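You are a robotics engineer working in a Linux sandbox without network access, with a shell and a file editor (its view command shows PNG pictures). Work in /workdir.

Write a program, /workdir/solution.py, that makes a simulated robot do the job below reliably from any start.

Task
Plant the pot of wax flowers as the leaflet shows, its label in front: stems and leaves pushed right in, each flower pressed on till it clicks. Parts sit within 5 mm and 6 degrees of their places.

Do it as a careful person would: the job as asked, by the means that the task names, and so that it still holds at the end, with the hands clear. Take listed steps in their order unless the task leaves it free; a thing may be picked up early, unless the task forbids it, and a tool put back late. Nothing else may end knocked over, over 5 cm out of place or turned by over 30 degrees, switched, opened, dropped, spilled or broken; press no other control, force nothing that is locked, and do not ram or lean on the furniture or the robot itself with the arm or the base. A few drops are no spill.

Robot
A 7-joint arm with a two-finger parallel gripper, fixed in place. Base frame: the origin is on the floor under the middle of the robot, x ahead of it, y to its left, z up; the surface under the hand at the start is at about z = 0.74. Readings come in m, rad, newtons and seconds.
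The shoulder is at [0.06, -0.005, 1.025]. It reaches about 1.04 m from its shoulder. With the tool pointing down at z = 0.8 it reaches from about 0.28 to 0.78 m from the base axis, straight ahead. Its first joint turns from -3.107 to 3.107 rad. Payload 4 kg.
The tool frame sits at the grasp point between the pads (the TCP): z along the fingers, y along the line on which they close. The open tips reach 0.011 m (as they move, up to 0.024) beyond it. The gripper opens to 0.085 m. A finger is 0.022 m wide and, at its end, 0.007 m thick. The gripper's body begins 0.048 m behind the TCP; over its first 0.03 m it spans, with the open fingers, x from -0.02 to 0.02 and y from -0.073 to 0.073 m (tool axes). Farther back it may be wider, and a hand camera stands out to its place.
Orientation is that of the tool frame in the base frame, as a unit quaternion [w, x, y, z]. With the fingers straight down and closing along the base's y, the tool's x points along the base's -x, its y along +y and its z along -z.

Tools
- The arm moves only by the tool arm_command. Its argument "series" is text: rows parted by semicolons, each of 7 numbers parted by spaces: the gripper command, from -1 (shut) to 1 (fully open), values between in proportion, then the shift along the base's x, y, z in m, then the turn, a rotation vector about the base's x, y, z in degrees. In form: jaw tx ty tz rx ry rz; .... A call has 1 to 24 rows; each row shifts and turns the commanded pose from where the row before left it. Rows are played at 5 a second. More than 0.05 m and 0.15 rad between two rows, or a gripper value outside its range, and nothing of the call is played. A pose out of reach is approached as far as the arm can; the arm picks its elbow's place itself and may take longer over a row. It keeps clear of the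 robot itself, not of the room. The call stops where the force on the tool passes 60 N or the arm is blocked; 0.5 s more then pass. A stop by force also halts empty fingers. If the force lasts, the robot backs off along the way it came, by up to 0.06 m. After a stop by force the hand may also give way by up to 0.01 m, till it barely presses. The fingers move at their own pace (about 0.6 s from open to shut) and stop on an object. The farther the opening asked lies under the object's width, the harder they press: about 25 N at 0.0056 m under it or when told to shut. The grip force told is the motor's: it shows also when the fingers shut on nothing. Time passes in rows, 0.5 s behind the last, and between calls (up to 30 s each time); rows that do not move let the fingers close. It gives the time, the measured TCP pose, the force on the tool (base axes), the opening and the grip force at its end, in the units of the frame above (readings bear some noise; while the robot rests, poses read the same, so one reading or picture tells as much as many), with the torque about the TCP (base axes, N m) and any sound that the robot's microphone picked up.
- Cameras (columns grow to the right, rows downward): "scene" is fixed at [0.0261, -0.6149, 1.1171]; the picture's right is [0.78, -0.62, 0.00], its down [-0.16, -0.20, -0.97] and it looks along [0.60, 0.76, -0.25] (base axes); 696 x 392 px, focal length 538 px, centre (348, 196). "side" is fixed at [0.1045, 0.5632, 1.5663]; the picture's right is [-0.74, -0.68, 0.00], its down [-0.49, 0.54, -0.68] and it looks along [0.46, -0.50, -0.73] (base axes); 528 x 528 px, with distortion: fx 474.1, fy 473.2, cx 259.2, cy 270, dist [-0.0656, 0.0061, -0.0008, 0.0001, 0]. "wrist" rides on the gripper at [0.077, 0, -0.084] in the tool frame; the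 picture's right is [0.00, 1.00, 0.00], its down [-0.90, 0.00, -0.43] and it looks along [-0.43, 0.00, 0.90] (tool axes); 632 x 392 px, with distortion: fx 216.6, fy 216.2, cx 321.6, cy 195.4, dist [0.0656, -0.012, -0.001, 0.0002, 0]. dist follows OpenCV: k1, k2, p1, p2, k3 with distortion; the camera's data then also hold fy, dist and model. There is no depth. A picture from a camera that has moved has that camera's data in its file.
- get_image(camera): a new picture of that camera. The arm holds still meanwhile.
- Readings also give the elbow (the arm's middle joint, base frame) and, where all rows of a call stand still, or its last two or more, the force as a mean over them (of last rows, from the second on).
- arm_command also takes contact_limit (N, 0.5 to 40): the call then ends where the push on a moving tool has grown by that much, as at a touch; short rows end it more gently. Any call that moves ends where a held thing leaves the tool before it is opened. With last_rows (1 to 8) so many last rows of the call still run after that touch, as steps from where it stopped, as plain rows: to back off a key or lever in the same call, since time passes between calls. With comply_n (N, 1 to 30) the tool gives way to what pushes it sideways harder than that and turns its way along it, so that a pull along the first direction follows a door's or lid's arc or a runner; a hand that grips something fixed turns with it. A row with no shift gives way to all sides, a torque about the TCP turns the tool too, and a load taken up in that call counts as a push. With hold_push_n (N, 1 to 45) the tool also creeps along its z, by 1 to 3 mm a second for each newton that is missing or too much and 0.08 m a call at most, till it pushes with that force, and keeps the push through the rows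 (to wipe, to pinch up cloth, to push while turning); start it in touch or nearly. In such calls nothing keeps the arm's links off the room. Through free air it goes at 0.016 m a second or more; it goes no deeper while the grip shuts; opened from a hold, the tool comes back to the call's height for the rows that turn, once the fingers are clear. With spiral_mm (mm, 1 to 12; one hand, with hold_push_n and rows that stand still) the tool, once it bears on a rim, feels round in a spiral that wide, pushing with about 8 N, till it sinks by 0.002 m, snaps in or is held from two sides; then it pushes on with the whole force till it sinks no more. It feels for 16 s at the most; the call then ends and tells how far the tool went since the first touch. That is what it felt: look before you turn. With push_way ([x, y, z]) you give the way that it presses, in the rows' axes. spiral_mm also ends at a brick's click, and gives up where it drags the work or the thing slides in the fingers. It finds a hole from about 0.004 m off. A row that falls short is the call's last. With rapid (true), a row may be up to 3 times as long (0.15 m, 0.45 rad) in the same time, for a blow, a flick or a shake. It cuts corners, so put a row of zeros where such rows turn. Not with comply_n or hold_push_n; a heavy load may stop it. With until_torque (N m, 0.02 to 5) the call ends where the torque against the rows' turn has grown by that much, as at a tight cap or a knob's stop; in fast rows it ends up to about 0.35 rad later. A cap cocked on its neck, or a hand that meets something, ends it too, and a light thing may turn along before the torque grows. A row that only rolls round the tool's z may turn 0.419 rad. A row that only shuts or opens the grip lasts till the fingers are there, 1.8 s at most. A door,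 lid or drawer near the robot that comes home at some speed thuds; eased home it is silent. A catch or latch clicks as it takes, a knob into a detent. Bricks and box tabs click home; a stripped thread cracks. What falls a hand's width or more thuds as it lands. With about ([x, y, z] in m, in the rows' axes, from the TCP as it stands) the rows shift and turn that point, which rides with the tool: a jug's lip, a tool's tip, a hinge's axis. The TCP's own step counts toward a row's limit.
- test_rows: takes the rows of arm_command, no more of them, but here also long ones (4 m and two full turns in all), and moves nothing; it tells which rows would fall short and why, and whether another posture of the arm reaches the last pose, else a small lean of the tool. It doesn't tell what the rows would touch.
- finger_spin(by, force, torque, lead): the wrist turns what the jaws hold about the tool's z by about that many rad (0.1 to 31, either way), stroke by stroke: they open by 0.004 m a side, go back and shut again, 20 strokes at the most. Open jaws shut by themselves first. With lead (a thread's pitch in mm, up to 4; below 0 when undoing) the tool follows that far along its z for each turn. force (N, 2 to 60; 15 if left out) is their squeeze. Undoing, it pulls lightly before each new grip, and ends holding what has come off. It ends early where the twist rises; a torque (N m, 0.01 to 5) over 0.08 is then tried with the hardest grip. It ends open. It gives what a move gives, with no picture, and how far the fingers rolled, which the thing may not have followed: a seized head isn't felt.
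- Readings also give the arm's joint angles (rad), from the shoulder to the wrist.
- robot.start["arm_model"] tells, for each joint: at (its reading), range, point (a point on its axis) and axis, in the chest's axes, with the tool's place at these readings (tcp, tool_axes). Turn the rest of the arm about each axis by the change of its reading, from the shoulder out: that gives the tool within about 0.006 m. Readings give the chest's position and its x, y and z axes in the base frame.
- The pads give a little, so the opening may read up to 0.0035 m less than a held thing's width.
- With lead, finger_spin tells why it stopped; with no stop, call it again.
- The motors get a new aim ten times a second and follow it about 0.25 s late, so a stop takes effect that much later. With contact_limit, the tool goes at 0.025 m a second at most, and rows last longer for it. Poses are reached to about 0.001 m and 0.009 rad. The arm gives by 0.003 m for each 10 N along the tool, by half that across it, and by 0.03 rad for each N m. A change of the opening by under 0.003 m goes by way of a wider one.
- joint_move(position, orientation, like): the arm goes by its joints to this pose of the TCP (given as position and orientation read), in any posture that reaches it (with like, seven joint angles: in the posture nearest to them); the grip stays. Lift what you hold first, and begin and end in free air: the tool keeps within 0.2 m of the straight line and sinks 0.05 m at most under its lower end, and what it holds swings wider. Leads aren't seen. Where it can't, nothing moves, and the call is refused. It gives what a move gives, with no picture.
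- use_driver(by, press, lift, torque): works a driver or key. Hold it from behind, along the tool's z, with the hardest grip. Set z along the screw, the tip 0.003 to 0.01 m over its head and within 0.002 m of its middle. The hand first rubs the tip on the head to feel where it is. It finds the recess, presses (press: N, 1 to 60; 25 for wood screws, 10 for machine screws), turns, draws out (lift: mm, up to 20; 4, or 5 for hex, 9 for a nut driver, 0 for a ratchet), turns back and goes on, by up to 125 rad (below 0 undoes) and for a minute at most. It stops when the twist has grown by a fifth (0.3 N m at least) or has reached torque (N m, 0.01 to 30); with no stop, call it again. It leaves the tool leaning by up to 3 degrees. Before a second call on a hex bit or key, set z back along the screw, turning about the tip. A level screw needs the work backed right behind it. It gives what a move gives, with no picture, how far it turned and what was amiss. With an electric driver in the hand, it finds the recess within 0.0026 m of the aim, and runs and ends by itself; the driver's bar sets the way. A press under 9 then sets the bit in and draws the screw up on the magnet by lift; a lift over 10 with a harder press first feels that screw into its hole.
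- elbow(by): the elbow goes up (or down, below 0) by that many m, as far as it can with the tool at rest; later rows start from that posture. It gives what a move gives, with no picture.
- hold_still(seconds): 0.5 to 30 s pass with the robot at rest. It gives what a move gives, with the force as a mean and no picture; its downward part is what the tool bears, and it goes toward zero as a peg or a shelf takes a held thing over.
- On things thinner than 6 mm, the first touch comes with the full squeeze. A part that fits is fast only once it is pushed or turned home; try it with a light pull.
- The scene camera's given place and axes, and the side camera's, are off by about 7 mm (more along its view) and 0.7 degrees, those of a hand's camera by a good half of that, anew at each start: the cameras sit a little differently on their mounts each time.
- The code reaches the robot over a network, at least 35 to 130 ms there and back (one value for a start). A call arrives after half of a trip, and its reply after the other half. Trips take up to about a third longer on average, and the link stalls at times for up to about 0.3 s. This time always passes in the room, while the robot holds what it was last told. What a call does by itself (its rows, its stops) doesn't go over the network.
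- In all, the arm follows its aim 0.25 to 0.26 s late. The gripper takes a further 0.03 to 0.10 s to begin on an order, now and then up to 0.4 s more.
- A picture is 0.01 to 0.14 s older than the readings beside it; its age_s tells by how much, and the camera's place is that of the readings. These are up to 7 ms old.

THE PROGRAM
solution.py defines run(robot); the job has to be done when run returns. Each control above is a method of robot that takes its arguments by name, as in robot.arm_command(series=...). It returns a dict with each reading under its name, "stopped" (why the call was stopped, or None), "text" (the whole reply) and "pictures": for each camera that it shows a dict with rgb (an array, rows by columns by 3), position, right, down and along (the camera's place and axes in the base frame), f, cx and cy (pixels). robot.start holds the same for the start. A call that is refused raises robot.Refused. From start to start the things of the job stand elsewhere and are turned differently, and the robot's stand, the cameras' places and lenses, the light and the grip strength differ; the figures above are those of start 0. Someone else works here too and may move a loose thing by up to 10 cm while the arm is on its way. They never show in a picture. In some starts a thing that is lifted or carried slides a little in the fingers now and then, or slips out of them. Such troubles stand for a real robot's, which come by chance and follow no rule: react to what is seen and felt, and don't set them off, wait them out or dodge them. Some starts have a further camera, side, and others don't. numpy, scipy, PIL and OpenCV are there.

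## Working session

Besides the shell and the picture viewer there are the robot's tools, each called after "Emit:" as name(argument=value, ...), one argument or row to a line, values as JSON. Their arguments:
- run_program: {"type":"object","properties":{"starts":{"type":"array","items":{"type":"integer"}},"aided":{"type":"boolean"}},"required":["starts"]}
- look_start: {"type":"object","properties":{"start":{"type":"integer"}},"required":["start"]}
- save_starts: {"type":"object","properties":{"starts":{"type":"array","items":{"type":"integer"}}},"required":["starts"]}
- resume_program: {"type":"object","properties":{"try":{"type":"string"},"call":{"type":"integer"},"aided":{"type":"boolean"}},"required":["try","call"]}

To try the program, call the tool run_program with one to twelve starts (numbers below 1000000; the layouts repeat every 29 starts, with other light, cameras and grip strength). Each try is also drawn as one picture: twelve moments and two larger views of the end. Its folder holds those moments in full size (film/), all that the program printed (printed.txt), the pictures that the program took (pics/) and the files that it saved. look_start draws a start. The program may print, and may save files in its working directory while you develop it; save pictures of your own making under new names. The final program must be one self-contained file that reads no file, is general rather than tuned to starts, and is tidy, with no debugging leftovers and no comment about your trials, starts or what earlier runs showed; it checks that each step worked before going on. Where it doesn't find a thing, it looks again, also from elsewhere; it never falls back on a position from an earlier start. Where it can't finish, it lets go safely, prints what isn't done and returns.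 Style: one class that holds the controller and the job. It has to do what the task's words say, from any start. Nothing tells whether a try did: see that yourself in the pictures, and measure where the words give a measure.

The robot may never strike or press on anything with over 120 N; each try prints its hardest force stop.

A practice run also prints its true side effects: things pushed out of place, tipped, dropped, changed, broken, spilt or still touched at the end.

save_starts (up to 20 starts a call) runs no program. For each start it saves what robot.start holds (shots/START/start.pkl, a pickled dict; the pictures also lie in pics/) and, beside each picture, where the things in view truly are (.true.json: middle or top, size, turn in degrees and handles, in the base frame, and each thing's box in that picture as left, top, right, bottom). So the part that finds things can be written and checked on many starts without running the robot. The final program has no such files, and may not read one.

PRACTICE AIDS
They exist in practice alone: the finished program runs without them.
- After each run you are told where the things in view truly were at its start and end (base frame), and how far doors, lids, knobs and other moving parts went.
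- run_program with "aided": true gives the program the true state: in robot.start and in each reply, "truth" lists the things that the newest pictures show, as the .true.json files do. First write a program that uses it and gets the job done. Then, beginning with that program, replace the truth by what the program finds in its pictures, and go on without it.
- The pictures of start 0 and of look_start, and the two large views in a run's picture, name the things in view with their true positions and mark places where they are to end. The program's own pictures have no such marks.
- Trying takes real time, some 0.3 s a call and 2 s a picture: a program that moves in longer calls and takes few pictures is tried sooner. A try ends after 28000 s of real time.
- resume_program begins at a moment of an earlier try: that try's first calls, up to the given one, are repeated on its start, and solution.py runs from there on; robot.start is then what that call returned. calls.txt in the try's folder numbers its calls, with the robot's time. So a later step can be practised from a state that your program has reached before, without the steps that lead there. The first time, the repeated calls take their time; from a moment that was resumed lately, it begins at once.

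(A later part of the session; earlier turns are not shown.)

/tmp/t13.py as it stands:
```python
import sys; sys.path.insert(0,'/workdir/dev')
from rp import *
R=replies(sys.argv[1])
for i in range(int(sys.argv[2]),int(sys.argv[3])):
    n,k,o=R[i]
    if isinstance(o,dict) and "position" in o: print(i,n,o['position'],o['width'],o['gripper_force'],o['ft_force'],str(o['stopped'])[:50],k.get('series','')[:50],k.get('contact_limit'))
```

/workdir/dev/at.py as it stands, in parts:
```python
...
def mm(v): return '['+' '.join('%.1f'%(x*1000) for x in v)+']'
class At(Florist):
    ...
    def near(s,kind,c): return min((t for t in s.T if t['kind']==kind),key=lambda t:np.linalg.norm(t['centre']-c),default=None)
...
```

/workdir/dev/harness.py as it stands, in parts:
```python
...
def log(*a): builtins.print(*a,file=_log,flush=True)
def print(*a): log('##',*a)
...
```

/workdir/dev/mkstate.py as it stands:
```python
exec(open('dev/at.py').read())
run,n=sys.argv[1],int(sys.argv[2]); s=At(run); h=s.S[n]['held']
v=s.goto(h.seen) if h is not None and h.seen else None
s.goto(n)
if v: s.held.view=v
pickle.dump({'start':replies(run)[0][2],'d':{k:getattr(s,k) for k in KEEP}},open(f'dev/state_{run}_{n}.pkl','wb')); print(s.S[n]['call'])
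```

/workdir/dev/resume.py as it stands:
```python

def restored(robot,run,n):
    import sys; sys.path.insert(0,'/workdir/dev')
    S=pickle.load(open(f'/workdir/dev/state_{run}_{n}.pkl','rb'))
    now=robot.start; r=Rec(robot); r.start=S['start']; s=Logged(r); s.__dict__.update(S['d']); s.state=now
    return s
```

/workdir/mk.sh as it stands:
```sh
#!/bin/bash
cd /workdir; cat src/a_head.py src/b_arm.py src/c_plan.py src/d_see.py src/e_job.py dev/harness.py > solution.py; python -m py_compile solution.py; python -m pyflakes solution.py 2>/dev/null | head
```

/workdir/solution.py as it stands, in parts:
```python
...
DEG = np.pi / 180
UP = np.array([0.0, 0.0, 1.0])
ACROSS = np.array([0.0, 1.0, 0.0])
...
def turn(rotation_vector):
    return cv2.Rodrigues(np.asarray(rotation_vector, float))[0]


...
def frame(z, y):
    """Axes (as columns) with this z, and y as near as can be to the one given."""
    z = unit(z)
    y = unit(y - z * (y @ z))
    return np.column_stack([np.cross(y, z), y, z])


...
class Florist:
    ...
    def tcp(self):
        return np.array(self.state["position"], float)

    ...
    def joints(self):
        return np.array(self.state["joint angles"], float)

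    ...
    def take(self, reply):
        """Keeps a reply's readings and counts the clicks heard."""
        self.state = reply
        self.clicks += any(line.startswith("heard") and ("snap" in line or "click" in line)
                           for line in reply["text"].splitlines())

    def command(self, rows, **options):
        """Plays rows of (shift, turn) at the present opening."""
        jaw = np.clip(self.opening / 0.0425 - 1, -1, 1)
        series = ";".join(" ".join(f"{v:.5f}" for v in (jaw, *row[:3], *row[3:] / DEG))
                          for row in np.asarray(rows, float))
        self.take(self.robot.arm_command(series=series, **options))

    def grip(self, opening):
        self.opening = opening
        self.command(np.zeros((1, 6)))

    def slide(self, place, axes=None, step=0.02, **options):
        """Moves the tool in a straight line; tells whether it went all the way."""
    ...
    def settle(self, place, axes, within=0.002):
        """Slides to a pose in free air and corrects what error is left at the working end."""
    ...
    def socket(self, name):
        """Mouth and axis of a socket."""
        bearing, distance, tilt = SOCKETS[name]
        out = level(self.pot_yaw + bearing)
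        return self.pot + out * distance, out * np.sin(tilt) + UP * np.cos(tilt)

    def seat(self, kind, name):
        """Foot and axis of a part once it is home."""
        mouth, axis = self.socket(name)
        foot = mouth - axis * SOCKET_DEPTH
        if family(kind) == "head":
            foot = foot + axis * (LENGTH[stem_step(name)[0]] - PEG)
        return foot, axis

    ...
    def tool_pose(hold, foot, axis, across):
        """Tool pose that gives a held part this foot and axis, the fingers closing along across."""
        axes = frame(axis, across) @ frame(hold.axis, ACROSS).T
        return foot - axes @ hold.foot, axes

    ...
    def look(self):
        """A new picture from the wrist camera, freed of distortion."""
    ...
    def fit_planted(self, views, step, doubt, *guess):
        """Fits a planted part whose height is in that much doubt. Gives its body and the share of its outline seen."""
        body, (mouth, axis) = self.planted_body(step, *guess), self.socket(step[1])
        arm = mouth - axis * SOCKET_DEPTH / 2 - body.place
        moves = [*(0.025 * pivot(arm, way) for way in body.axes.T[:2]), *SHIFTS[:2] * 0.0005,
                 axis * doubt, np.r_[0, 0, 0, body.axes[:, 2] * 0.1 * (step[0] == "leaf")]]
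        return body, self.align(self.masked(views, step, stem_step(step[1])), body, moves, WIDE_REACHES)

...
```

View /workdir/runs/046_start1037/film.png

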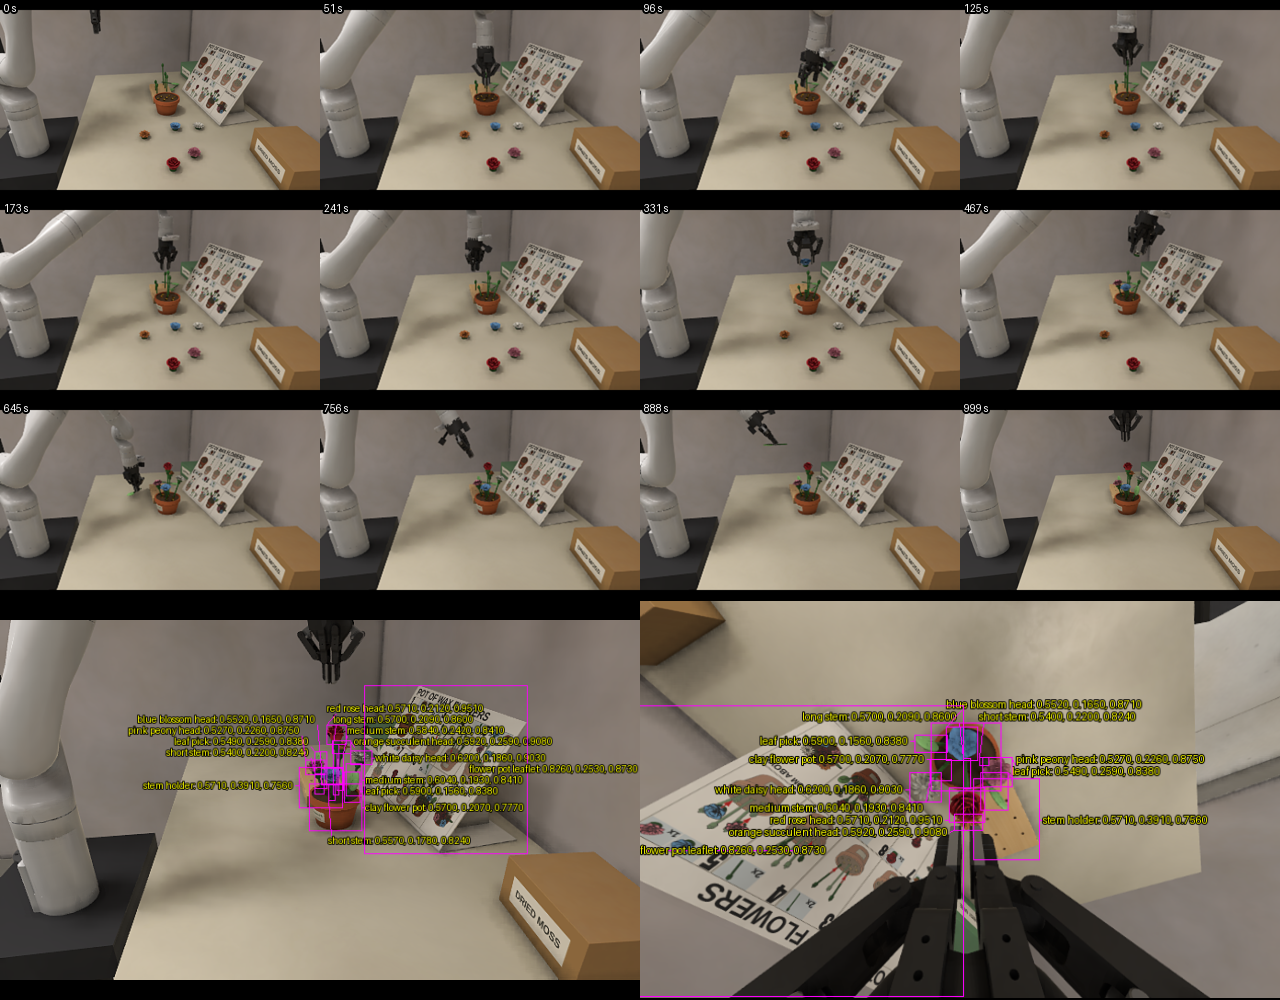

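```bash
cd /workdir; python dev/mkstate.py 046_start1037 134; python /tmp/t13.py 046_start1028 440 456;  python dev/mkstate.py 046_start1028 134; sed -n 425,434p runs/046_start1037/calls.txt | cut -c1-150
cat > dev/e20.py <<'E'

def run(robot):
    key=min(CASES,key=lambda t:abs(t-robot.start['time_s'])); s=restored(robot,*CASES[key][:2])
    def rep(tag):
        v=s.look(); T={t['name']:t for t in s.T}; P=np.array(T['clay flower pot']['centre'])
        o=[(n,((np.array(T[n]['centre'])-P)*1000).round(),T[n]['tilt']) for n in ('long stem','red rose head') if n in T]
        b,su=s.fit_planted([v],('long stem','centre'),0.0007)
        log(tag,o,'fit top',mm(b.place+b.axes[:,2]*.156-s.pot),'%.2f'%su,'tcp',mm(s.tcp-s.pot),s.state['ft_force'],s.state['width'])
    try:
        log(s.pot, s.held.foot)
        rep('clicked')
        foot,axis=s.seat('red head','centre'); across=s.axes[:,1]
        place,axes=s.tool_pose(s.held,foot,axis,across)
        place=place+axis*((s.tcp-place)@axis)
        s.slide(place,axes); rep('centred')
        s.take(s.robot.hold_still(seconds=1)); rep('wait')
        hold=s.held; s.held=None
        s.grip(0.054); rep('open')
        s.take(s.robot.hold_still(seconds=2)); rep('wait')
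        for k in range(2):
            s.grip(0.0); rep('regrip')
            s.slide(place+UP*0.003,axes); rep('lifted')
            s.slide(place-UP*0.002,axes,step=0.001,contact_limit=1.5); rep('down')
            s.grip(0.054); rep('open')
            s.take(s.robot.hold_still(seconds=2)); rep('wait')
        for k in range(2):
            s.grip(0.0); rep('regrip')
            for w in (0.036,0.040,0.044,0.048,0.054):
                s.grip(w); rep('open %.3f'%w)
            s.take(s.robot.hold_still(seconds=2)); rep('wait')
    except Exception: log(traceback.format_exc()); builtins.print('CRASH')
E
./mk.sh; cat dev/resume.py dev/e20.py >> solution.py; echo "CASES={616:('046_start1037',134)}" >> solution.py
```

```text
426
441 joint_move [0.6669, 0.0673, 0.9624] 0.0411 37.9 [-0.2, -0.1, -0.3] None  None
442 joint_move [0.6363, 0.2417, 1.0806] 0.0411 37.6 [-0.4, 0.2, -0.9] None  None
444 joint_move [0.6376, 0.2408, 1.021] 0.0411 36.9 [0.2, -0.1, -0.5] None  None
446 arm_command [0.6387, 0.245, 0.9763] 0.0411 37.7 [0.3, -0.1, 0.6] None -1.00000 0.00089 0.00087 -0.01478 0.00583 -0.10966 None
447 arm_command [0.6409, 0.242, 0.9764] 0.0411 37.5 [0.5, -0.2, -1.1] None -1.00000 0.00158 -0.00158 0.00036 -0.00057 0.56591 None
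448 arm_command [0.6408, 0.2439, 0.9768] 0.0411 37.0 [-0.3, 1.1, 0.1] None -1.00000 -0.00062 0.00142 0.00026 0.01748 -0.32922 None
449 arm_command [0.6406, 0.2427, 0.9662] 0.0411 37.5 [-0.6, 1.0, 0.2] stopped in row 5: the force on the tool changed by -1.00000 -0.00010 -0.00010 -0.00383 0.00578 -0.033 4
450 arm_command [0.6359, 0.2417, 0.9662] 0.0411 37.4 [-0.6, 0.4, 0.4] None -1.00000 -0.00372 -0.00165 0.00000 -0.29453 -0.144 None
451 arm_command [0.6365, 0.2418, 0.9666] 0.0539 0.0 [-0.2, -0.5, 0.0] None 0.27059 0.00000 0.00000 0.00000 0.00000 0.00000 0. None
452 arm_command [0.6355, 0.2414, 1.021] 0.0539 0.0 [-0.7, 0.4, -0.2] None 0.27059 0.00000 0.00000 0.01375 0.00000 0.00000 0. None
454 arm_command [0.6355, 0.2414, 1.0207] 0.0182 0.0 [0.5, -0.5, 0.4] None -0.57647 0.00000 0.00000 0.00000 0.00000 0.00000 0 None
455 joint_move [0.6364, 0.2397, 1.0815] 0.0182 0.1 [0.2, 0.1, -0.3] None  None
445
425 612.1 s joint_move
426 612.2 s get_image
427 613.4 s arm_command
428 614.2 s arm_command
429 615.8 s arm_command
430 616.6 s arm_command
431 617.6 s arm_command
432 618.9 s arm_command
433 619.0 s get_image
434 621.0 s arm_command
```

Emit:
resume_program(
  try="046_start1037",
  call=429,
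  aided=true,
)

```text
start 1037: the program ran to its end; ended at 658 s after 57 calls; force stops 0; side effects: none; picture: runs/047_start1037/film.png
truly, at the start (base frame, m): clay flower pot middle [0.565, 0.202, 0.777], turned -171.0 degrees; short stem middle [0.543, 0.392, 0.789], turned -91.0 degrees; short stem middle [0.542, 0.342, 0.789], turned -91.0 degrees; medium stem middle [0.6, 0.416, 0.806], turned -91.0 degrees; medium stem middle [0.599, 0.366, 0.806], turned -91.0 degrees; long stem middle [0.598, 0.465, 0.824], turned -91.0 degrees; leaf pick middle [0.665, 0.477, 0.745], turned 143.0 degrees; leaf pick middle [0.663, 0.561, 0.745], turned 57.0 degrees; pink peony head middle [0.593, -0.125, 0.755], turned -148.0 degrees; blue blossom head middle [0.57, 0.043, 0.752], turned 9.0 degrees; orange succulent head middle [0.441, 0.008, 0.755], turned -120.0 degrees; white daisy head middle [0.663, 0.038, 0.75], turned 89.0 degrees; red rose head middle [0.51, -0.172, 0.759], turned -86.0 degrees; stem holder middle [0.571, 0.391, 0.756], turned -91.0 degrees
truly, at the end (base frame, m): clay flower pot middle [0.57, 0.208, 0.777], turned -68.0 degrees; short stem middle [0.557, 0.178, 0.824], turned -171.0 degrees; short stem middle [0.54, 0.22, 0.824], turned -91.0 degrees; medium stem middle [0.604, 0.194, 0.841], turned -74.0 degrees; medium stem middle [0.584, 0.242, 0.841], turned -78.0 degrees; long stem middle [0.57, 0.21, 0.86], turned -90.0 degrees; leaf pick middle [0.665, 0.477, 0.745], turned 143.0 degrees; leaf pick middle [0.663, 0.561, 0.745], turned 57.0 degrees; pink peony head middle [0.527, 0.226, 0.875], turned -99.0 degrees; blue blossom head middle [0.553, 0.165, 0.871], turned -19.0 degrees; orange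 succulent head middle [0.591, 0.26, 0.908], turned -151.0 degrees; white daisy head middle [0.62, 0.187, 0.903], turned 87.0 degrees; red rose head middle [0.572, 0.212, 0.951], turned -85.0 degrees; stem holder middle [0.571, 0.391, 0.756], turned -91.0 degrees; flower pot leaflet middle [0.826, 0.253, 0.873], turned -84.0 degrees
```

```bash
cd /workdir; sed 's/array//g;s/long stem/S/;s/red rose head/H/' runs/047_start1037/log.txt | cut -c1-190
```

```text
[0.5699 0.2083 0.8138] [0.     0.     0.0345]
clicked [('S', ([ 0.,  2., 83.]), 2), ('H', ([  2.,   4., 174.]), 1)] fit top [-0.1 0.3 124.5] 0.79 tcp [1.4 3.5 153.0] [-0.5, -0.1, 0.6] 0.041
centred [('S', ([ 0.,  0., 83.]), 0), ('H', ([  0.,   1., 174.]), 1)] fit top [-1.0 0.2 124.5] 0.86 tcp [-0.3 0.6 153.1] [-1.3, 1.2, 0.5] 0.041
wait [('S', ([ 0.,  0., 83.]), 0), ('H', ([  0.,   1., 174.]), 1)] fit top [-1.2 0.2 124.5] 0.87 tcp [-0.3 0.6 153.1] [-0.4, 0.0, 0.7] 0.041
open [('S', ([ 0.,  2., 83.]), 2), ('H', ([  0.,   4., 174.]), 2)] fit top [-1.3 2.9 124.5] 0.70 tcp [-0.1 0.3 153.1] [0.0, -0.2, -0.5] 0.0541
wait [('S', ([ 0.,  2., 83.]), 2), ('H', ([  0.,   4., 174.]), 2)] fit top [-1.6 2.2 124.5] 0.68 tcp [-0.2 0.3 153.1] [0.3, -0.1, -0.4] 0.0541
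regrip [('S', ([ 0.,  1., 83.]), 1), ('H', ([  1.,   4., 174.]), 1)] fit top [-0.5 2.1 124.5] 0.67 tcp [-0.1 0.3 153.3] [-0.4, -0.5, 0.1] 0.041
lifted [('S', ([ 0.,  1., 85.]), 1), ('H', ([  1.,   3., 177.]), 2)] fit top [-0.5 2.2 124.5] 0.64 tcp [0.3 0.2 155.4] [0.7, 1.0, -1.1] 0.041
down [('S', ([ 0.,  2., 83.]), 2), ('H', ([  2.,   4., 174.]), 2)] fit top [-1.9 -3.8 124.3] 0.69 tcp [0.3 0.2 153.4] [0.5, 0.5, 0.6] 0.041
open [('S', ([ 0.,  1., 83.]), 1), ('H', ([  2.,   3., 174.]), 1)] fit top [0.2 2.6 124.5] 0.71 tcp [0.1 0.0 153.1] [-0.2, -0.3, 0.4] 0.0542
wait [('S', ([ 0.,  1., 83.]), 1), ('H', ([  2.,   3., 174.]), 1)] fit top [0.1 2.7 124.5] 0.71 tcp [0.1 0.0 153.2] [0.2, -0.4, 0.2] 0.0542
regrip [('S', ([ 0.,  1., 83.]), 1), ('H', ([  1.,   3., 174.]), 1)] fit top [-0.0 2.7 124.5] 0.69 tcp [0.1 0.0 153.3] [0.7, 0.0, -0.1] 0.0409
lifted [('S', ([ 0.,  1., 86.]), 1), ('H', ([  1.,   3., 178.]), 1)] fit top [0.0 2.5 124.5] 0.67 tcp [0.0 0.0 156.6] [-0.7, -0.5, 0.1] 0.0409
down [('S', ([ 0.,  1., 83.]), 1), ('H', ([  1.,   3., 174.]), 1)] fit top [-0.3 2.5 124.5] 0.73 tcp [0.0 -0.1 153.3] [0.3, -1.2, 0.5] 0.0409
open [('S', ([ 1.,  2., 83.]), 2), ('H', ([  3.,   4., 174.]), 2)] fit top [1.2 2.3 124.5] 0.64 tcp [0.0 -0.2 153.3] [0.1, 0.0, -0.5] 0.054
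wait [('S', ([ 1.,  2., 83.]), 2), ('H', ([  3.,   4., 174.]), 2)] fit top [1.0 1.8 124.5] 0.63 tcp [0.0 -0.2 153.3] [-0.6, -0.7, 0.2] 0.054
regrip [('S', ([ 0.,  2., 83.]), 2), ('H', ([  2.,   4., 174.]), 2)] fit top [-0.1 2.6 124.5] 0.73 tcp [0.0 -0.2 153.5] [0.0, 0.4, 0.1] 0.0407
open 0.036 [('S', ([ 0.,  2., 83.]), 2), ('H', ([  2.,   4., 174.]), 2)] fit top [0.1 2.7 124.5] 0.73 tcp [0.0 -0.3 153.5] [1.2, -0.3, 0.1] 0.0407
open 0.040 [('S', ([ 0.,  2., 83.]), 2), ('H', ([  2.,   4., 174.]), 2)] fit top [-0.2 1.8 124.5] 0.69 tcp [0.0 -0.3 153.5] [-0.2, 0.6, 1.2] 0.0407
open 0.044 [('S', ([ 0.,  2., 83.]), 2), ('H', ([  2.,   4., 174.]), 2)] fit top [-1.4 -1.7 124.4] 0.67 tcp [0.0 -0.3 153.5] [-0.4, -0.2, -1.0] 0.0444
open 0.048 [('S', ([ 0.,  2., 83.]), 2), ('H', ([  2.,   4., 174.]), 2)] fit top [-0.1 2.4 124.5] 0.75 tcp [0.0 -0.3 153.5] [-0.2, 0.2, -0.9] 0.0481
open 0.054 [('S', ([ 0.,  2., 83.]), 2), ('H', ([  2.,   4., 174.]), 2)] fit top [-0.1 2.1 124.5] 0.67 tcp [0.0 -0.3 153.5] [-0.1, -1.0, -0.3] 0.0544
wait [('S', ([ 0.,  2., 83.]), 2), ('H', ([  2.,   4., 174.]), 2)] fit top [-0.6 0.9 124.5] 0.66 tcp [0.0 -0.3 153.5] [0.0, 0.8, -0.3] 0.0544
regrip [('S', ([ 0.,  2., 83.]), 2), ('H', ([  2.,   4., 174.]), 2)] fit top [-0.2 2.0 124.5] 0.72 tcp [0.0 -0.4 153.6] [-0.6, 0.3, 0.2] 0.0408
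open 0.036 [('S', ([ 0.,  2., 83.]), 2), ('H', ([  2.,   4., 174.]), 2)] fit top [-0.4 1.3 124.5] 0.66 tcp [0.0 -0.4 153.6] [0.1, 0.2, -0.4] 0.0408
open 0.040 [('S', ([ 0.,  2., 83.]), 2), ('H', ([  2.,   4., 174.]), 2)] fit top [-0.6 1.0 124.5] 0.65 tcp [0.0 -0.4 153.6] [-0.5, 0.1, 0.2] 0.0408
open 0.044 [('S', ([ 0.,  2., 83.]), 2), ('H', ([  2.,   4., 174.]), 2)] fit top [-0.1 1.6 124.5] 0.68 tcp [0.0 -0.5 153.6] [-0.3, 0.3, 0.2] 0.0447
open 0.048 [('S', ([ 0.,  2., 83.]), 2), ('H', ([  2.,   4., 174.]), 2)] fit top [-0.4 0.8 124.5] 0.65 tcp [0.0 -0.5 153.6] [-0.7, 0.4, -0.1] 0.0483
open 0.054 [('S', ([ 0.,  2., 83.]), 2), ('H', ([  2.,   4., 174.]), 2)] fit top [-0.0 1.9 124.5] 0.67 tcp [0.0 -0.5 153.6] [0.4, 0.3, 0.8] 0.0545
wait [('S', ([ 0.,  2., 83.]), 2), ('H', ([  2.,   4., 174.]), 2)] fit top [-0.1 1.8 124.5] 0.64 tcp [0.0 -0.5 153.6] [0.8, 0.2, -0.9] 0.0545
```

```bash
cd /workdir; cat > dev/e21.py <<'E'

def run(robot):
    key=min(CASES,key=lambda t:abs(t-robot.start['time_s'])); s=restored(robot,*CASES[key][:2]); s.held=None; s.opening=0.054
    s.planted.append(('red head','centre'))
    def rep(tag):
        v=s.look(); T={t['name']:t for t in s.T}; P=np.array(T['clay flower pot']['centre'])
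        o=[(n[0],((np.array(T[n]['centre'])-P)*1000).round()[:2].tolist(),T[n]['tilt']) for n in ('long stem','red rose head') if n in T]
        log(tag,o,'tcp',mm(s.tcp-s.pot),'y',s.axes[:2,1].round(2),s.state['width'],s.joints[6].round(2))
    try:
        rep('start')
        place=np.r_[s.pot[:2],s.tcp[2]]; axes=frame(-UP,s.axes[:,1]); sign=-np.sign(s.joints[6])
        for w in (0.046,0.044):
            s.settle(place,axes,within=0.0006); s.grip(w); rep('cage %.3f'%w)
            for k in range(6):
                axes=turn(UP*sign*30*DEG)@axes; s.slide(place,axes); rep('turned')
            s.take(s.robot.hold_still(seconds=2)); rep('wait')
            s.grip(0.054); s.take(s.robot.hold_still(seconds=5)); rep('open')
            s.take(s.robot.hold_still(seconds=30)); rep('wait')
            sign=-sign
    except Exception: log(traceback.format_exc()); builtins.print('CRASH')
E
./mk.sh; cat dev/resume.py dev/e21.py >> solution.py; grep -E "^451 " runs/046_start1028/calls.txt; echo "CASES={617:('046_start1037',134),$(grep -E '^451 ' runs/046_start1028/calls.txt | cut -d' ' -f2):('046_start1028',134)}" >> solution.py
```

```text
451 627.6 s arm_command
```

Emit:
resume_program(
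  try="046_start1037",
  call=431,
  aided=true,
)

```text
start 1037: the program ran to its end; ended at 725 s after 47 calls; force stops 0; side effects: none; picture: runs/048_start1037/film.png
truly, at the start (base frame, m): clay flower pot middle [0.565, 0.202, 0.777], turned -171.0 degrees; short stem middle [0.543, 0.392, 0.789], turned -91.0 degrees; short stem middle [0.542, 0.342, 0.789], turned -91.0 degrees; medium stem middle [0.6, 0.416, 0.806], turned -91.0 degrees; medium stem middle [0.599, 0.366, 0.806], turned -91.0 degrees; long stem middle [0.598, 0.465, 0.824], turned -91.0 degrees; leaf pick middle [0.665, 0.477, 0.745], turned 143.0 degrees; leaf pick middle [0.663, 0.561, 0.745], turned 57.0 degrees; pink peony head middle [0.593, -0.125, 0.755], turned -148.0 degrees; blue blossom head middle [0.57, 0.043, 0.752], turned 9.0 degrees; orange succulent head middle [0.441, 0.008, 0.755], turned -120.0 degrees; white daisy head middle [0.663, 0.038, 0.75], turned 89.0 degrees; red rose head middle [0.51, -0.172, 0.759], turned -86.0 degrees; stem holder middle [0.571, 0.391, 0.756], turned -91.0 degrees
truly, at the end (base frame, m): clay flower pot middle [0.57, 0.208, 0.777], turned -68.0 degrees; short stem middle [0.557, 0.178, 0.824], turned -171.0 degrees; short stem middle [0.54, 0.22, 0.824], turned -91.0 degrees; medium stem middle [0.604, 0.194, 0.841], turned -73.0 degrees; medium stem middle [0.584, 0.242, 0.841], turned -78.0 degrees; long stem middle [0.569, 0.208, 0.86], turned -91.0 degrees; leaf pick middle [0.665, 0.477, 0.745], turned 143.0 degrees; leaf pick middle [0.663, 0.561, 0.745], turned 57.0 degrees; pink peony head middle [0.527, 0.226, 0.875], turned -99.0 degrees; blue blossom head middle [0.553, 0.165,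 0.871], turned -20.0 degrees; orange succulent head middle [0.591, 0.26, 0.908], turned -151.0 degrees; white daisy head middle [0.62, 0.187, 0.903], turned 87.0 degrees; red rose head middle [0.569, 0.208, 0.951], turned -86.0 degrees; stem holder middle [0.571, 0.391, 0.756], turned -91.0 degrees; flower pot leaflet middle [0.826, 0.253, 0.873], turned -84.0 degrees
```

```bash
cd /workdir; cat runs/048_start1037/log.txt | cut -c1-190
```

```text
start [('l', [0.0, 2.0], 2), ('r', [0.0, 5.0], 2)] tcp [-1.0 -0.3 153.1] y [-0.95  0.31] 0.0538 -2.26
cage 0.046 [('l', [0.0, 2.0], 2), ('r', [0.0, 5.0], 2)] tcp [0.3 0.7 152.9] y [-0.95  0.31] 0.0459 -2.26
turned [('l', [0.0, 2.0], 2), ('r', [0.0, 5.0], 2)] tcp [-0.5 -0.6 153.2] y [-0.98 -0.21] 0.0459 -1.78
turned [('l', [0.0, 2.0], 2), ('r', [0.0, 5.0], 2)] tcp [0.1 0.5 153.2] y [-0.74 -0.67] 0.0459 -1.32
turned [('l', [-1.0, 1.0], 1), ('r', [-2.0, 2.0], 1)] tcp [0.4 -1.0 153.5] y [-0.31 -0.95] 0.0459 -0.85
turned [('l', [-1.0, 1.0], 1), ('r', [-2.0, 3.0], 1)] tcp [0.2 0.2 151.9] y [ 0.2  -0.98] 0.0459 -0.38
turned [('l', [-1.0, 1.0], 1), ('r', [-1.0, 2.0], 1)] tcp [0.3 0.4 154.3] y [ 0.67 -0.75] 0.0459 0.08
turned [('l', [0.0, 2.0], 2), ('r', [1.0, 5.0], 2)] tcp [-1.5 0.8 152.5] y [ 0.95 -0.31] 0.0459 0.54
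wait [('l', [0.0, 2.0], 2), ('r', [1.0, 5.0], 2)] tcp [-1.4 0.8 152.6] y [ 0.95 -0.31] 0.0459 0.54
open [('l', [0.0, 2.0], 2), ('r', [1.0, 5.0], 2)] tcp [-1.4 0.8 152.6] y [ 0.95 -0.31] 0.054 0.54
wait [('l', [0.0, 2.0], 2), ('r', [1.0, 5.0], 2)] tcp [-1.4 0.7 152.6] y [ 0.95 -0.31] 0.054 0.54
cage 0.044 [('l', [0.0, 2.0], 2), ('r', [1.0, 5.0], 2)] tcp [-0.1 0.4 154.0] y [ 0.95 -0.32] 0.0437 0.54
turned [('l', [1.0, 1.0], 2), ('r', [3.0, 3.0], 2)] tcp [0.3 -0.4 153.3] y [ 0.67 -0.75] 0.0437 0.08
turned [('l', [1.0, 1.0], 2), ('r', [4.0, 3.0], 2)] tcp [-0.1 0.2 153.1] y [ 0.21 -0.98] 0.0437 -0.37
turned [('l', [1.0, 0.0], 1), ('r', [4.0, 0.0], 1)] tcp [-0.3 0.1 152.8] y [-0.31 -0.95] 0.0437 -0.85
turned [('l', [1.0, -1.0], 1), ('r', [3.0, -1.0], 1)] tcp [0.4 0.7 153.8] y [-0.74 -0.67] 0.0437 -1.32
turned [('l', [0.0, -1.0], 0), ('r', [1.0, -1.0], 0)] tcp [-1.1 -0.5 153.0] y [-0.98 -0.2 ] 0.0437 -1.79
turned [('l', [-1.0, 0.0], 0), ('r', [-1.0, 0.0], 0)] tcp [0.3 0.5 153.3] y [-0.95  0.31] 0.0437 -2.26
wait [('l', [-1.0, 0.0], 0), ('r', [-1.0, 0.0], 0)] tcp [0.2 0.6 152.9] y [-0.95  0.31] 0.0437 -2.26
open [('l', [-1.0, 0.0], 0), ('r', [-1.0, 0.0], 0)] tcp [0.2 0.6 152.9] y [-0.95  0.31] 0.0539 -2.26
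wait [('l', [-1.0, 0.0], 0), ('r', [-1.0, 0.0], 0)] tcp [0.2 0.6 152.9] y [-0.95  0.31] 0.0539 -2.26
```

```bash
cd /workdir; sed -n 165,200p dev/e12.py | cut -c1-200; grep -l "pull" runs/0[01]*/printed.txt runs/0[01]*/log.txt 2>/dev/null | head
```

```text
        if np.linalg.norm(r[:,:3],axis=1).max()<0.045 and np.linalg.norm(r[:,3:],axis=1).max()<0.14: break
        n+=1
    for i in range(0,n,24): s.command(r[i:i+24])
    e=np.abs(s.joints-q).max(); log('rows %.1fs d %.2f err %.2f %.1fmm cross %d'%(s.state['time_s']-t,np.abs(q-q0).max(),e,1000*np.linalg.norm(s.tcp-P[-1][0]),q0[5]*q[5]<0),*((q0.round(2),q.round(2),s
    return e<0.3
def run(robot):
  try:
    s=Aided(robot); x=s.tcp[0]
    mode=0 if abs(x-0.5029)<0.002 else 1 if abs(x-0.3352)<0.002 else 2
    if mode==0:
        s.survey(); p=[p for p in s.loose if p.kind=='long stem'][0]; s.pick(p,'centre'); s.fit('centre')
        g=s.tcp-UP*0.075; s.slide(g); s.grip(0)
        for F in (8,16,24,35):
            s.slide(s.tcp-UP*0.015,step=0.002,contact_limit=F); log(F,s.tcp-g,s.state['ft_force'],s.state['stopped'] and s.state['stopped'][:40]); s.look('x')
        s.slide(s.tcp+UP*0.015,step=0.002,contact_limit=3); log('pull',s.tcp-g,s.state['ft_force'],s.state['stopped'],[t for t in s.look('x') if 'long' in t['name']]); return
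    rng=np.random.default_rng(mode); home=np.array([0,0.1,0,1.5,0,1.0,0.])
    jm(s,np.r_[s.joints[0],home[1:6],s.joints[6]])
    def ok(q):
        p,R=s.forward(q); return p[2]>1.0 and 0.35<np.hypot(*p[:2])<0.72 and R[2,2]<-0.1
    for i in range(40):
        while 1:
            q=np.array([rng.uniform(-.5,.5),rng.uniform(0,1.1),0,rng.uniform(.35,2.3),rng.uniform(-2.98,2.98),rng.uniform(-1.97,1.97),rng.uniform(-2.98,2.98)])
            q=s.joints+(q-s.joints)*min(1,rng.uniform(0.8,1.6)/np.abs(q-s.joints).max()); q[2]=0
            if all(ok(x) for x in np.linspace(s.joints,q,10)[1:]): break
        if mode==1: jm(s,q)
        elif not rows(s,q): jm(s,q)
  except Exception: log(traceback.format_exc())
runs/005_start0/printed.txt
runs/006_start0/printed.txt
runs/008_start0/printed.txt
runs/018_start0/log.txt
```

```bash
cd /workdir; grep -B6 -A1 "pull" runs/018_start0/log.txt | cut -c1-300; grep -B3 -A2 pull runs/005_start0/printed.txt runs/006_start0/printed.txt runs/008_start0/printed.txt | cut -c1-220 | head -50
```

```text
   51.6 ['heard: thud']
  placed [-77.6  49.2 -56.5] tilt 111 yaw 90.0 51.6
8 [-0.0001 -0.0017 -0.0155] [0.3, -0.5, -0.3] None
16 [-0.0001 -0.0015 -0.0309] [0.2, 0.2, -0.1] None
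24 [-0.0003 -0.0011 -0.0454] [0.0, 0.7, 0.2] None
35 [-0.0006 -0.0004 -0.0616] [-0.2, 0.4, -0.1] None
pull [ 0.0006 -0.0007 -0.0441] [0.2, 1.0, 1.2] None [{'name': 'long stem', 'centre': [0.633, 0.225, 0.804], 'size': [0.013, 0.013, 0.156], 'yaw': -6.0, 'tilt': 111, 'foot_top_z': [0.768, 0.84]}]
runs/005_start0/printed.txt-turn t 61.0 p [0.5229, 0.1357, 0.8366] F [0.2, 0.4, 0.0] T [-0.02, -0.01, -0.01] w 0.0 g 20.7 stopped in row 6: the held thing left the tool; the commanded pose is now the measured one []
runs/005_start0/printed.txt-turn t 62.8 p [0.5375, 0.1122, 0.8367] F [-0.8, 0.7, 3.8] T [-0.01, 0.02, 0.01] w 0.0 g 19.8 None []
runs/005_start0/printed.txt-turn t 64.6 p [0.5646, 0.0972, 0.8374] F [0.1, -0.1, -0.4] T [0.03, -0.01, -0.02] w 0.0 g 20.3 None []
runs/005_start0/printed.txt:pull t 66.7 p [0.4939, 0.0974, 0.8362] F [-0.7, 0.0, -0.3] T [0.0, 0.03, -0.01] w 0.0 g 20.3 None []
--
runs/006_start0/printed.txt-turn t 75.9 p [0.5768, 0.1532, 0.83] F [-0.2, 0.0, 1.9] T [0.01, 0.01, 0.16] w 0.0665 g 0.8 None []
runs/006_start0/printed.txt-turn t 77.7 p [0.5781, 0.1515, 0.8314] F [2.0, -2.1, 4.8] T [-0.12, 0.02, 0.02] w 0.0668 g 2.2 None []
runs/006_start0/printed.txt-turn t 79.5 p [0.5769, 0.1519, 0.8305] F [1.2, -0.8, 5.3] T [-0.21, 0.04, 0.1] w 0.0669 g 1.4 None []
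runs/006_start0/printed.txt:pull t 81.6 p [0.5061, 0.1527, 0.8298] F [1.5, -2.1, 2.4] T [0.06, -0.1, -0.06] w 0.0669 g 1.3 None []
--
runs/008_start0/printed.txt-joints allow a turn about the tool's z of: [3.84, -3.665]
runs/008_start0/printed.txt-chest position: [-0.0001, -0.0001, 1.0247]
runs/008_start0/printed.txt-chest axes: [[1.0, 0.0, 0.0001], [0.0, 1.0, 0.0], [-0.0001, 0.0, 1.0]]
runs/008_start0/printed.txt:pull t 21.1 p [0.5091, 0.1543, 0.8283] F [2.7, 0.1, 7.9] T [-0.08, 0.04, 0.01] w 0.0515 g 1.5 None []
```

```bash
cd /workdir; grep -l "^pull" runs/*/log.txt runs/*/printed.txt 2>/dev/null; grep -n "pull" dev/*.py | cut -c1-160 | head; sed -n 1,60p runs/046_start1037/log.txt | cut -c1-150; grep -n "press" runs/046_start1037/log.txt | cut -c1-150
```

```text
runs/018_start0/log.txt
runs/005_start0/printed.txt
runs/006_start0/printed.txt
runs/008_start0/printed.txt
dev/e12.py:179:        s.slide(s.tcp+UP*0.015,step=0.002,contact_limit=3); log('pull',s.tcp-g,s.state['ft_force'],s.state['stopped'],[t for t in s.look('x') if 
dev/e2.py:35:    s.cmd([[-1,-0.01,0,0,0,0,0]]*7); s.say('pull')
dev/e3.py:26:    s.cmd([[s.jaw,-0.01,0,0,0,0,0]]*7); s.say('pull')
dev/e4.py:11:    s.cmd([[s.jaw,-0.005,0,0,0,0,0]]*14,hold_push_n=8); s.say('pull')
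dev/final_037.py:342:        for pull in (0.0, 0.03, 0.06, 0.1, 0.15, -0.05, -0.1) if height > 0 else ():
dev/final_037.py:343:            higher = self.inverse(place + UP * height - level(self.outward(place)) * pull,
dev/final_045.py:346:        for pull in (0.0, 0.03, 0.06, 0.1, 0.15, -0.05, -0.1) if height > 0 else ():
dev/final_045.py:347:            higher = self.inverse(place + UP * height - level(self.outward(place)) * pull,
    pot score [0.7  0.08]
    pot score [0.46 0.03]
    leaflet 0.86
    holder 0.74
 found 12 True t39 c29 p13 12 views
  pot fit [-0.7 0.1 1.0] -178.8 [0.79 0.8  0.8  0.84] [0.5 -0.9 -11.5 1.4 2.3 9.0] t63 c37 p17
    label [-0.86]
move pot 105 [0.2 0.8 -0.0] t68 c39 p18
    pot [-0.7 -0.2 1.0] 1.1 0.85 t74 c43 p19
    pot [-1.0 -0.5 1.0] 1.0 0.90 t76 c45 p20
  pot fit [-0.9 0.2 0.5] -0.1 [0.82 0.77 0.8  0.86] [0.5 -0.8 -11.2 1.6 2.3 9.0] t100 c57 p24
    label [0.29]
long stem t104 c59 p25 lean 10 at 0.143 skew 0 room 33.2 cost 0.0
    tracked [-1.9 0.9 0.5] tilt 3/3 0.94 moved 1.8 t112 c63 p26
    tracked [-1.9 0.8 0.4] tilt 3/3 0.95 moved 0.2 t113 c65 p27
    tracked [-1.6 1.2 0.4] tilt 3/3 0.91 moved 0.5 t115 c68 p28
    hold 0.92 slide 1 swing -1 [-1.9 -0.   0.3]
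    inhand [-2.7 0.6 0.6] tilt 4/3 w 0.013 
    pot [0.1 -0.0 0.5] -0.1 0.82 t123 c75 p31
    hold 0.94 slide 1 swing 1 [ 2.6 -0.2 -0.6]
    inhand [-1.2 0.1 0.8] tilt 1/1 w 0.013 
  fit centre room 60.0 cost 0.0
    pot [-0.6 -0.0 0.5] -0.1 0.83 t124 c77 p32
    hold 0.95 slide 1 swing -1 [-0.3  0.3  0.3]
    inhand [-1.4 0.8 0.2] tilt 0/0 w 0.013 
    pot [-0.6 0.2 0.5] -0.0 0.82 t125 c79 p33
    hold 0.95 slide 1 swing -1 [-0.6  0.3 -0.1]
    inhand [-1.5 0.6 0.8] tilt 0/0 w 0.013 
  press 3 [-0.5 -0.5 36.2] [-0.1 0.6 -0.4] [0.3, 0.0, 0.5] True
  press 8 [-0.1 0.6 -0.4] [1.3 -1.1 -0.4] [-0.5, -0.2, -0.3] True
    verify long stem 0.93 top off [-1.7 2.4 0.5] err [0.4 -1.0 0.8] tilt 1/2 t135 c87 p34
medium stem t135 c87 p34 lean 0 at 0.108 skew 0 room 26.9 cost 0.0
    tracked [-0.8 0.4 -0.5] tilt 0/0 0.91 moved 1.0 t139 c90 p35
    tracked [-0.6 0.4 -0.5] tilt 0/0 0.91 moved 0.3 t140 c92 p36
    tracked [-0.8 0.5 -0.5] tilt 0/0 0.92 moved 0.2 t143 c95 p37
    hold 0.86 slide 1 swing -1 [-0.9  0.2  0.2]
    inhand [-2.0 0.4 0.0] tilt 1/0 w 0.0127 
    pot [-1.0 0.3 0.5] 0.0 0.84 t150 c103 p40
    hold 0.92 slide 1 swing 0 [1.2 0.4 0.8]
    inhand [-1.2 0.6 -0.1] tilt 15/15 w 0.0127 
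  fit back left room 27.2 cost 0.2
    pot [-0.0 0.1 0.5] 0.2 0.81 t159 c109 p41
    hold 0.90 slide 1 swing -1 [-0.1 -0.4 -0.1]
    inhand [-1.6 0.5 0.3] tilt 14/14 w 0.0127 
    pot [-0.1 0.5 0.5] 0.2 0.79 t160 c111 p42
    hold 0.90 slide 1 swing -1 [-0.7  0.2 -0.2]
    inhand [-1.2 0.4 0.5] tilt 14/14 w 0.0127 
  press 3 [0.2 0.6 36.1] [1.6 -0.1 -0.7] [-0.1, -0.1, 0.3] True
  press 8 [1.6 -0.1 -0.7] [1.3 0.5 -0.9] [-0.2, -0.3, 0.2] True
    verify medium stem 0.89 top off [2.5 0.0 0.7] err [-0.4 0.0 1.3] tilt 15/16 t168 c117 p43
medium stem t168 c117 p43 lean 0 at 0.108 skew 0 room 38.6 cost 0.4
    tracked [-0.7 0.4 -0.5] tilt 0/0 0.92 moved 0.6 t172 c120 p44
    tracked [-1.0 0.3 -0.5] tilt 1/0 0.94 moved 0.3 t173 c122 p45
    tracked [-1.3 1.0 -0.5] tilt 0/0 0.92 moved 0.8 t176 c126 p46
    hold 0.92 slide 1 swing -1 [-0.5  0.7  0.7]
    inhand [-1.6 0.2 0.4] tilt 1/0 w 0.0124 
    pot [0.0 -0.2 0.5] 0.1 0.79 t184 c133 p49
    hold 0.86 slide 1 swing 0 [ 0.9 -0.1 -0.1]
    inhand [-1.2 0.6 0.7] tilt 13/13 w 0.0124 
  fit back right room 19.2 cost 0.3
29:  press 3 [-0.5 -0.5 36.2] [-0.1 0.6 -0.4] [0.3, 0.0, 0.5] True
30:  press 8 [-0.1 0.6 -0.4] [1.3 -1.1 -0.4] [-0.5, -0.2, -0.3] True
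48:  press 3 [0.2 0.6 36.1] [1.6 -0.1 -0.7] [-0.1, -0.1, 0.3] True
49:  press 8 [1.6 -0.1 -0.7] [1.3 0.5 -0.9] [-0.2, -0.3, 0.2] True
67:  press 3 [-0.0 -0.1 36.6] [-0.5 0.2 -0.9] [-0.4, 0.4, -0.7] True
68:  press 8 [-0.5 0.2 -0.9] [-0.5 -0.3 -0.9] [0.2, 0.0, 0.9] True
86:  press 3 [-0.3 -0.4 36.0] [0.2 -0.1 28.5] [0.5, -0.2, -0.2] True
87:  press 5 [0.2 -0.1 28.5] [-0.7 0.6 -0.3] [-0.5, 1.0, 0.3] True
88:  press 8 [-0.7 0.6 -0.3] [-0.7 0.3 -0.2] [-0.2, 0.0, 1.2] True
106:  press 3 [-0.2 -0.1 37.2] [-0.7 1.1 -0.4] [-0.5, -0.4, 0.5] True
107:  press 8 [-0.7 1.1 -0.4] [0.7 0.1 -0.4] [0.0, 0.7, 0.5] True
126:  press 4 [0.9 0.1 11.0] [1.3 -0.7 0.5] [1.9, 0.8, 1.0] True
145:  press 4 [0.2 -0.2 10.3] [-0.5 -1.6 -0.6] [0.5, 1.6, 0.4] True
164:  press 4 [0.1 -0.5 10.7] [1.2 -0.7 0.1] [0.2, 0.7, 0.4] True
183:  press 4 [-0.1 0.5 11.6] [-0.5 0.8 -0.7] [-0.3, -0.4, 1.1] True
202:  press 4 [-0.1 0.0 11.0] [0.1 -0.1 0.1] [-1.3, -1.0, 0.8] True
210:  press 2 [0.3 -0.3 19.1] [-1.2 0.8 0.3] [-0.2, 0.2, 1.1] True
229:  press 3 [0.2 -0.2 21.5] [-0.1 0.8 0.5] [-0.1, -0.1, -0.4] False
242:  press 2 [0.3 0.4 19.4] [-0.1 0.4 2.6] [-0.3, -0.3, -0.6] True
269:  press 3 [0.5 0.1 21.8] [0.2 -0.2 0.5] [1.3, -0.8, -0.3] False
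```

```bash
cd /workdir; python /tmp/t13.py 046_start1037 79 88;  python /tmp/t13.py 046_start1037 110 118; python dev/mkstate.py 046_start1037 33; python dev/mkstate.py 046_start1037 42; cat > dev/e22.py <<'E'

def run(robot):
    key=min(CASES,key=lambda t:abs(t-robot.start['time_s'])); s=restored(robot,*CASES[key][:2]); name=CASES[key][2]
    axis=s.socket(name)[1]; g=s.tcp; kind=s.held.kind
    def rep(tag):
        st=s.state; f=st['ft_force']; v=s.look(); t=s.near(kind,s.tcp)
        log(tag,mm((s.tcp-g)@frame(axis,ACROSS)),f,st['width'],(st['stopped'] or '')[:60],t and (t['centre'],t['tilt']))
    try:
        rep('start')
        for F in (12,20,30,40):
            s.slide(s.tcp-axis*0.02,step=0.002,contact_limit=F); rep(F)
        for F in (10,20,30):
            s.command(np.zeros((15,6)),hold_push_n=F,push_way=(-axis).tolist()); rep('hold %d'%F)
        s.slide(g+axis*0.015,step=0.002,contact_limit=3); rep('pull')
    except Exception: log(traceback.format_exc()); builtins.print('CRASH')
E
./mk.sh; cat dev/resume.py dev/e22.py >> solution.py; echo "CASES={130:('046_start1037',33,'centre'),165:('046_start1037',42,'back left')}" >> solution.py
```

```text
80 arm_command [0.5696, 0.2071, 0.9728] 0.013 34.1 [-0.2, -0.2, 0.8] None -1.00000 0.00053 -0.00031 -0.00965 -0.16531 0.2697 None
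81 arm_command [0.5703, 0.2061, 0.9717] 0.013 34.0 [-0.2, -0.2, -0.4] None -1.00000 0.00033 -0.00051 -0.00085 -0.34446 -0.115 None
82 arm_command [0.5704, 0.2061, 0.9716] 0.013 34.0 [0.7, 0.3, -0.6] None -1.00000 -0.00037 0.00049 0.00025 0.17062 0.22971  None
83 arm_command [0.5703, 0.2066, 0.935] 0.013 33.6 [0.3, 0.0, 0.5] stopped in row 11: the force on the tool changed b -1.00000 -0.00004 0.00004 -0.00365 0.00763 -0.0080 3
84 arm_command [0.5712, 0.2073, 0.9351] 0.013 33.8 [-0.5, -0.2, -0.3] stopped in row 3: the force on the tool changed by -1.00000 -0.00012 -0.00000 -0.00318 -0.02352 -0.11 8
85 arm_command [0.57, 0.2069, 0.9349] 0.0222 0.1 [0.5, -0.4, -0.8] None -0.48235 0.00000 0.00000 0.00000 0.00000 0.00000 0 None
86 arm_command [0.5698, 0.2068, 1.0106] 0.0222 0.0 [0.1, -0.1, -0.2] None -0.48235 0.00000 0.00000 0.01250 0.00000 0.00000 0 None
110 arm_command [0.5935, 0.2633, 0.9457] 0.0127 33.7 [1.3, -0.1, 0.7] None -1.00000 -0.00117 -0.00291 -0.01364 0.05084 -0.117 None
112 arm_command [0.5924, 0.2608, 0.9345] 0.0127 33.7 [0.4, -0.1, -0.3] None -1.00000 -0.00066 -0.00205 -0.01094 -0.24971 0.321 None
113 arm_command [0.59, 0.2536, 0.8984] 0.0127 33.5 [-0.1, -0.1, 0.3] stopped in row 11: the force on the tool changed b -1.00000 -0.00031 -0.00078 -0.00355 -0.03356 -0.00 3
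114 arm_command [0.5889, 0.2541, 0.8982] 0.0127 33.7 [-0.2, -0.3, 0.2] stopped in row 3: the force on the tool changed by -1.00000 -0.00051 -0.00091 -0.00292 -0.12476 -0.01 8
115 arm_command [0.589, 0.2538, 0.8981] 0.0221 0.1 [-0.3, -0.1, -0.4] None -0.48235 0.00000 0.00000 0.00000 0.00000 0.00000 0 None
116 arm_command [0.5969, 0.27, 0.9709] 0.0221 0.0 [0.9, 0.4, 0.0] None -0.48235 0.00142 0.00334 0.01455 0.00000 0.00000 0 None
79
111
```

Emit:
resume_program(
  try="046_start1037",
  call=84,
  aided=true,
)

```text
start 1037: the program ran to its end; ended at 155 s after 17 calls; force stops 0; side effects: posy stem is still touched; picture: runs/049_start1037/film.png
truly, at the start (base frame, m): clay flower pot middle [0.565, 0.202, 0.777], turned -171.0 degrees; short stem middle [0.543, 0.392, 0.789], turned -91.0 degrees; short stem middle [0.542, 0.342, 0.789], turned -91.0 degrees; medium stem middle [0.6, 0.416, 0.806], turned -91.0 degrees; medium stem middle [0.599, 0.366, 0.806], turned -91.0 degrees; long stem middle [0.598, 0.465, 0.824], turned -91.0 degrees; leaf pick middle [0.665, 0.477, 0.745], turned 143.0 degrees; leaf pick middle [0.663, 0.561, 0.745], turned 57.0 degrees; pink peony head middle [0.593, -0.125, 0.755], turned -148.0 degrees; blue blossom head middle [0.57, 0.043, 0.752], turned 9.0 degrees; orange succulent head middle [0.441, 0.008, 0.755], turned -120.0 degrees; white daisy head middle [0.663, 0.038, 0.75], turned 89.0 degrees; red rose head middle [0.51, -0.172, 0.759], turned -86.0 degrees; stem holder middle [0.571, 0.391, 0.756], turned -91.0 degrees
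truly, at the end (base frame, m): clay flower pot middle [0.57, 0.208, 0.777], turned -68.0 degrees; short stem middle [0.543, 0.392, 0.789], turned -91.0 degrees; short stem middle [0.542, 0.342, 0.789], turned -91.0 degrees; medium stem middle [0.6, 0.416, 0.806], turned -91.0 degrees; medium stem middle [0.599, 0.366, 0.806], turned -91.0 degrees; long stem middle [0.573, 0.208, 0.86], turned -85.0 degrees; leaf pick middle [0.665, 0.477, 0.745], turned 143.0 degrees; leaf pick middle [0.663, 0.561, 0.745], turned 57.0 degrees; pink peony head middle [0.593, -0.125, 0.755], turned -148.0 degrees; blue blossom head middle [0.57, 0.043, 0.752], turned 9.0 degrees; orange succulent head middle [0.441, 0.008, 0.755], turned -120.0 degrees; white daisy head middle [0.663, 0.038, 0.75], turned 89.0 degrees; red rose head middle [0.51, -0.172, 0.759], turned -86.0 degrees; stem holder middle [0.571, 0.391, 0.756], turned -91.0 degrees; flower pot leaflet middle [0.826, 0.253, 0.873], turned -84.0 degrees
```

Emit:
resume_program(
  try="046_start1037",
  call=114,
  aided=true,
)

```text
start 1037: the program ran to its end; ended at 188 s after 17 calls; force stops 0; side effects: posy stem is still touched; picture: runs/050_start1037/film.png
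truly, at the start (base frame, m): clay flower pot middle [0.565, 0.202, 0.777], turned -171.0 degrees; short stem middle [0.543, 0.392, 0.789], turned -91.0 degrees; short stem middle [0.542, 0.342, 0.789], turned -91.0 degrees; medium stem middle [0.6, 0.416, 0.806], turned -91.0 degrees; medium stem middle [0.599, 0.366, 0.806], turned -91.0 degrees; long stem middle [0.598, 0.465, 0.824], turned -91.0 degrees; leaf pick middle [0.665, 0.477, 0.745], turned 143.0 degrees; leaf pick middle [0.663, 0.561, 0.745], turned 57.0 degrees; pink peony head middle [0.593, -0.125, 0.755], turned -148.0 degrees; blue blossom head middle [0.57, 0.043, 0.752], turned 9.0 degrees; orange succulent head middle [0.441, 0.008, 0.755], turned -120.0 degrees; white daisy head middle [0.663, 0.038, 0.75], turned 89.0 degrees; red rose head middle [0.51, -0.172, 0.759], turned -86.0 degrees; stem holder middle [0.571, 0.391, 0.756], turned -91.0 degrees
truly, at the end (base frame, m): clay flower pot middle [0.57, 0.208, 0.777], turned -68.0 degrees; short stem middle [0.543, 0.392, 0.789], turned -91.0 degrees; short stem middle [0.542, 0.342, 0.789], turned -91.0 degrees; medium stem middle [0.6, 0.416, 0.806], turned -91.0 degrees; medium stem middle [0.585, 0.241, 0.841], turned -74.0 degrees; long stem middle [0.571, 0.209, 0.86], turned -90.0 degrees; leaf pick middle [0.665, 0.477, 0.745], turned 143.0 degrees; leaf pick middle [0.663, 0.561, 0.745], turned 57.0 degrees; pink peony head middle [0.593, -0.125, 0.755], turned -148.0 degrees; blue blossom head middle [0.57, 0.043, 0.752], turned 9.0 degrees; orange succulent head middle [0.441, 0.008, 0.755], turned -120.0 degrees; white daisy head middle [0.663, 0.038, 0.75], turned 89.0 degrees; red rose head middle [0.51, -0.172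, 0.759], turned -86.0 degrees; stem holder middle [0.571, 0.391, 0.756], turned -91.0 degrees; flower pot leaflet middle [0.826, 0.253, 0.873], turned -84.0 degrees
```

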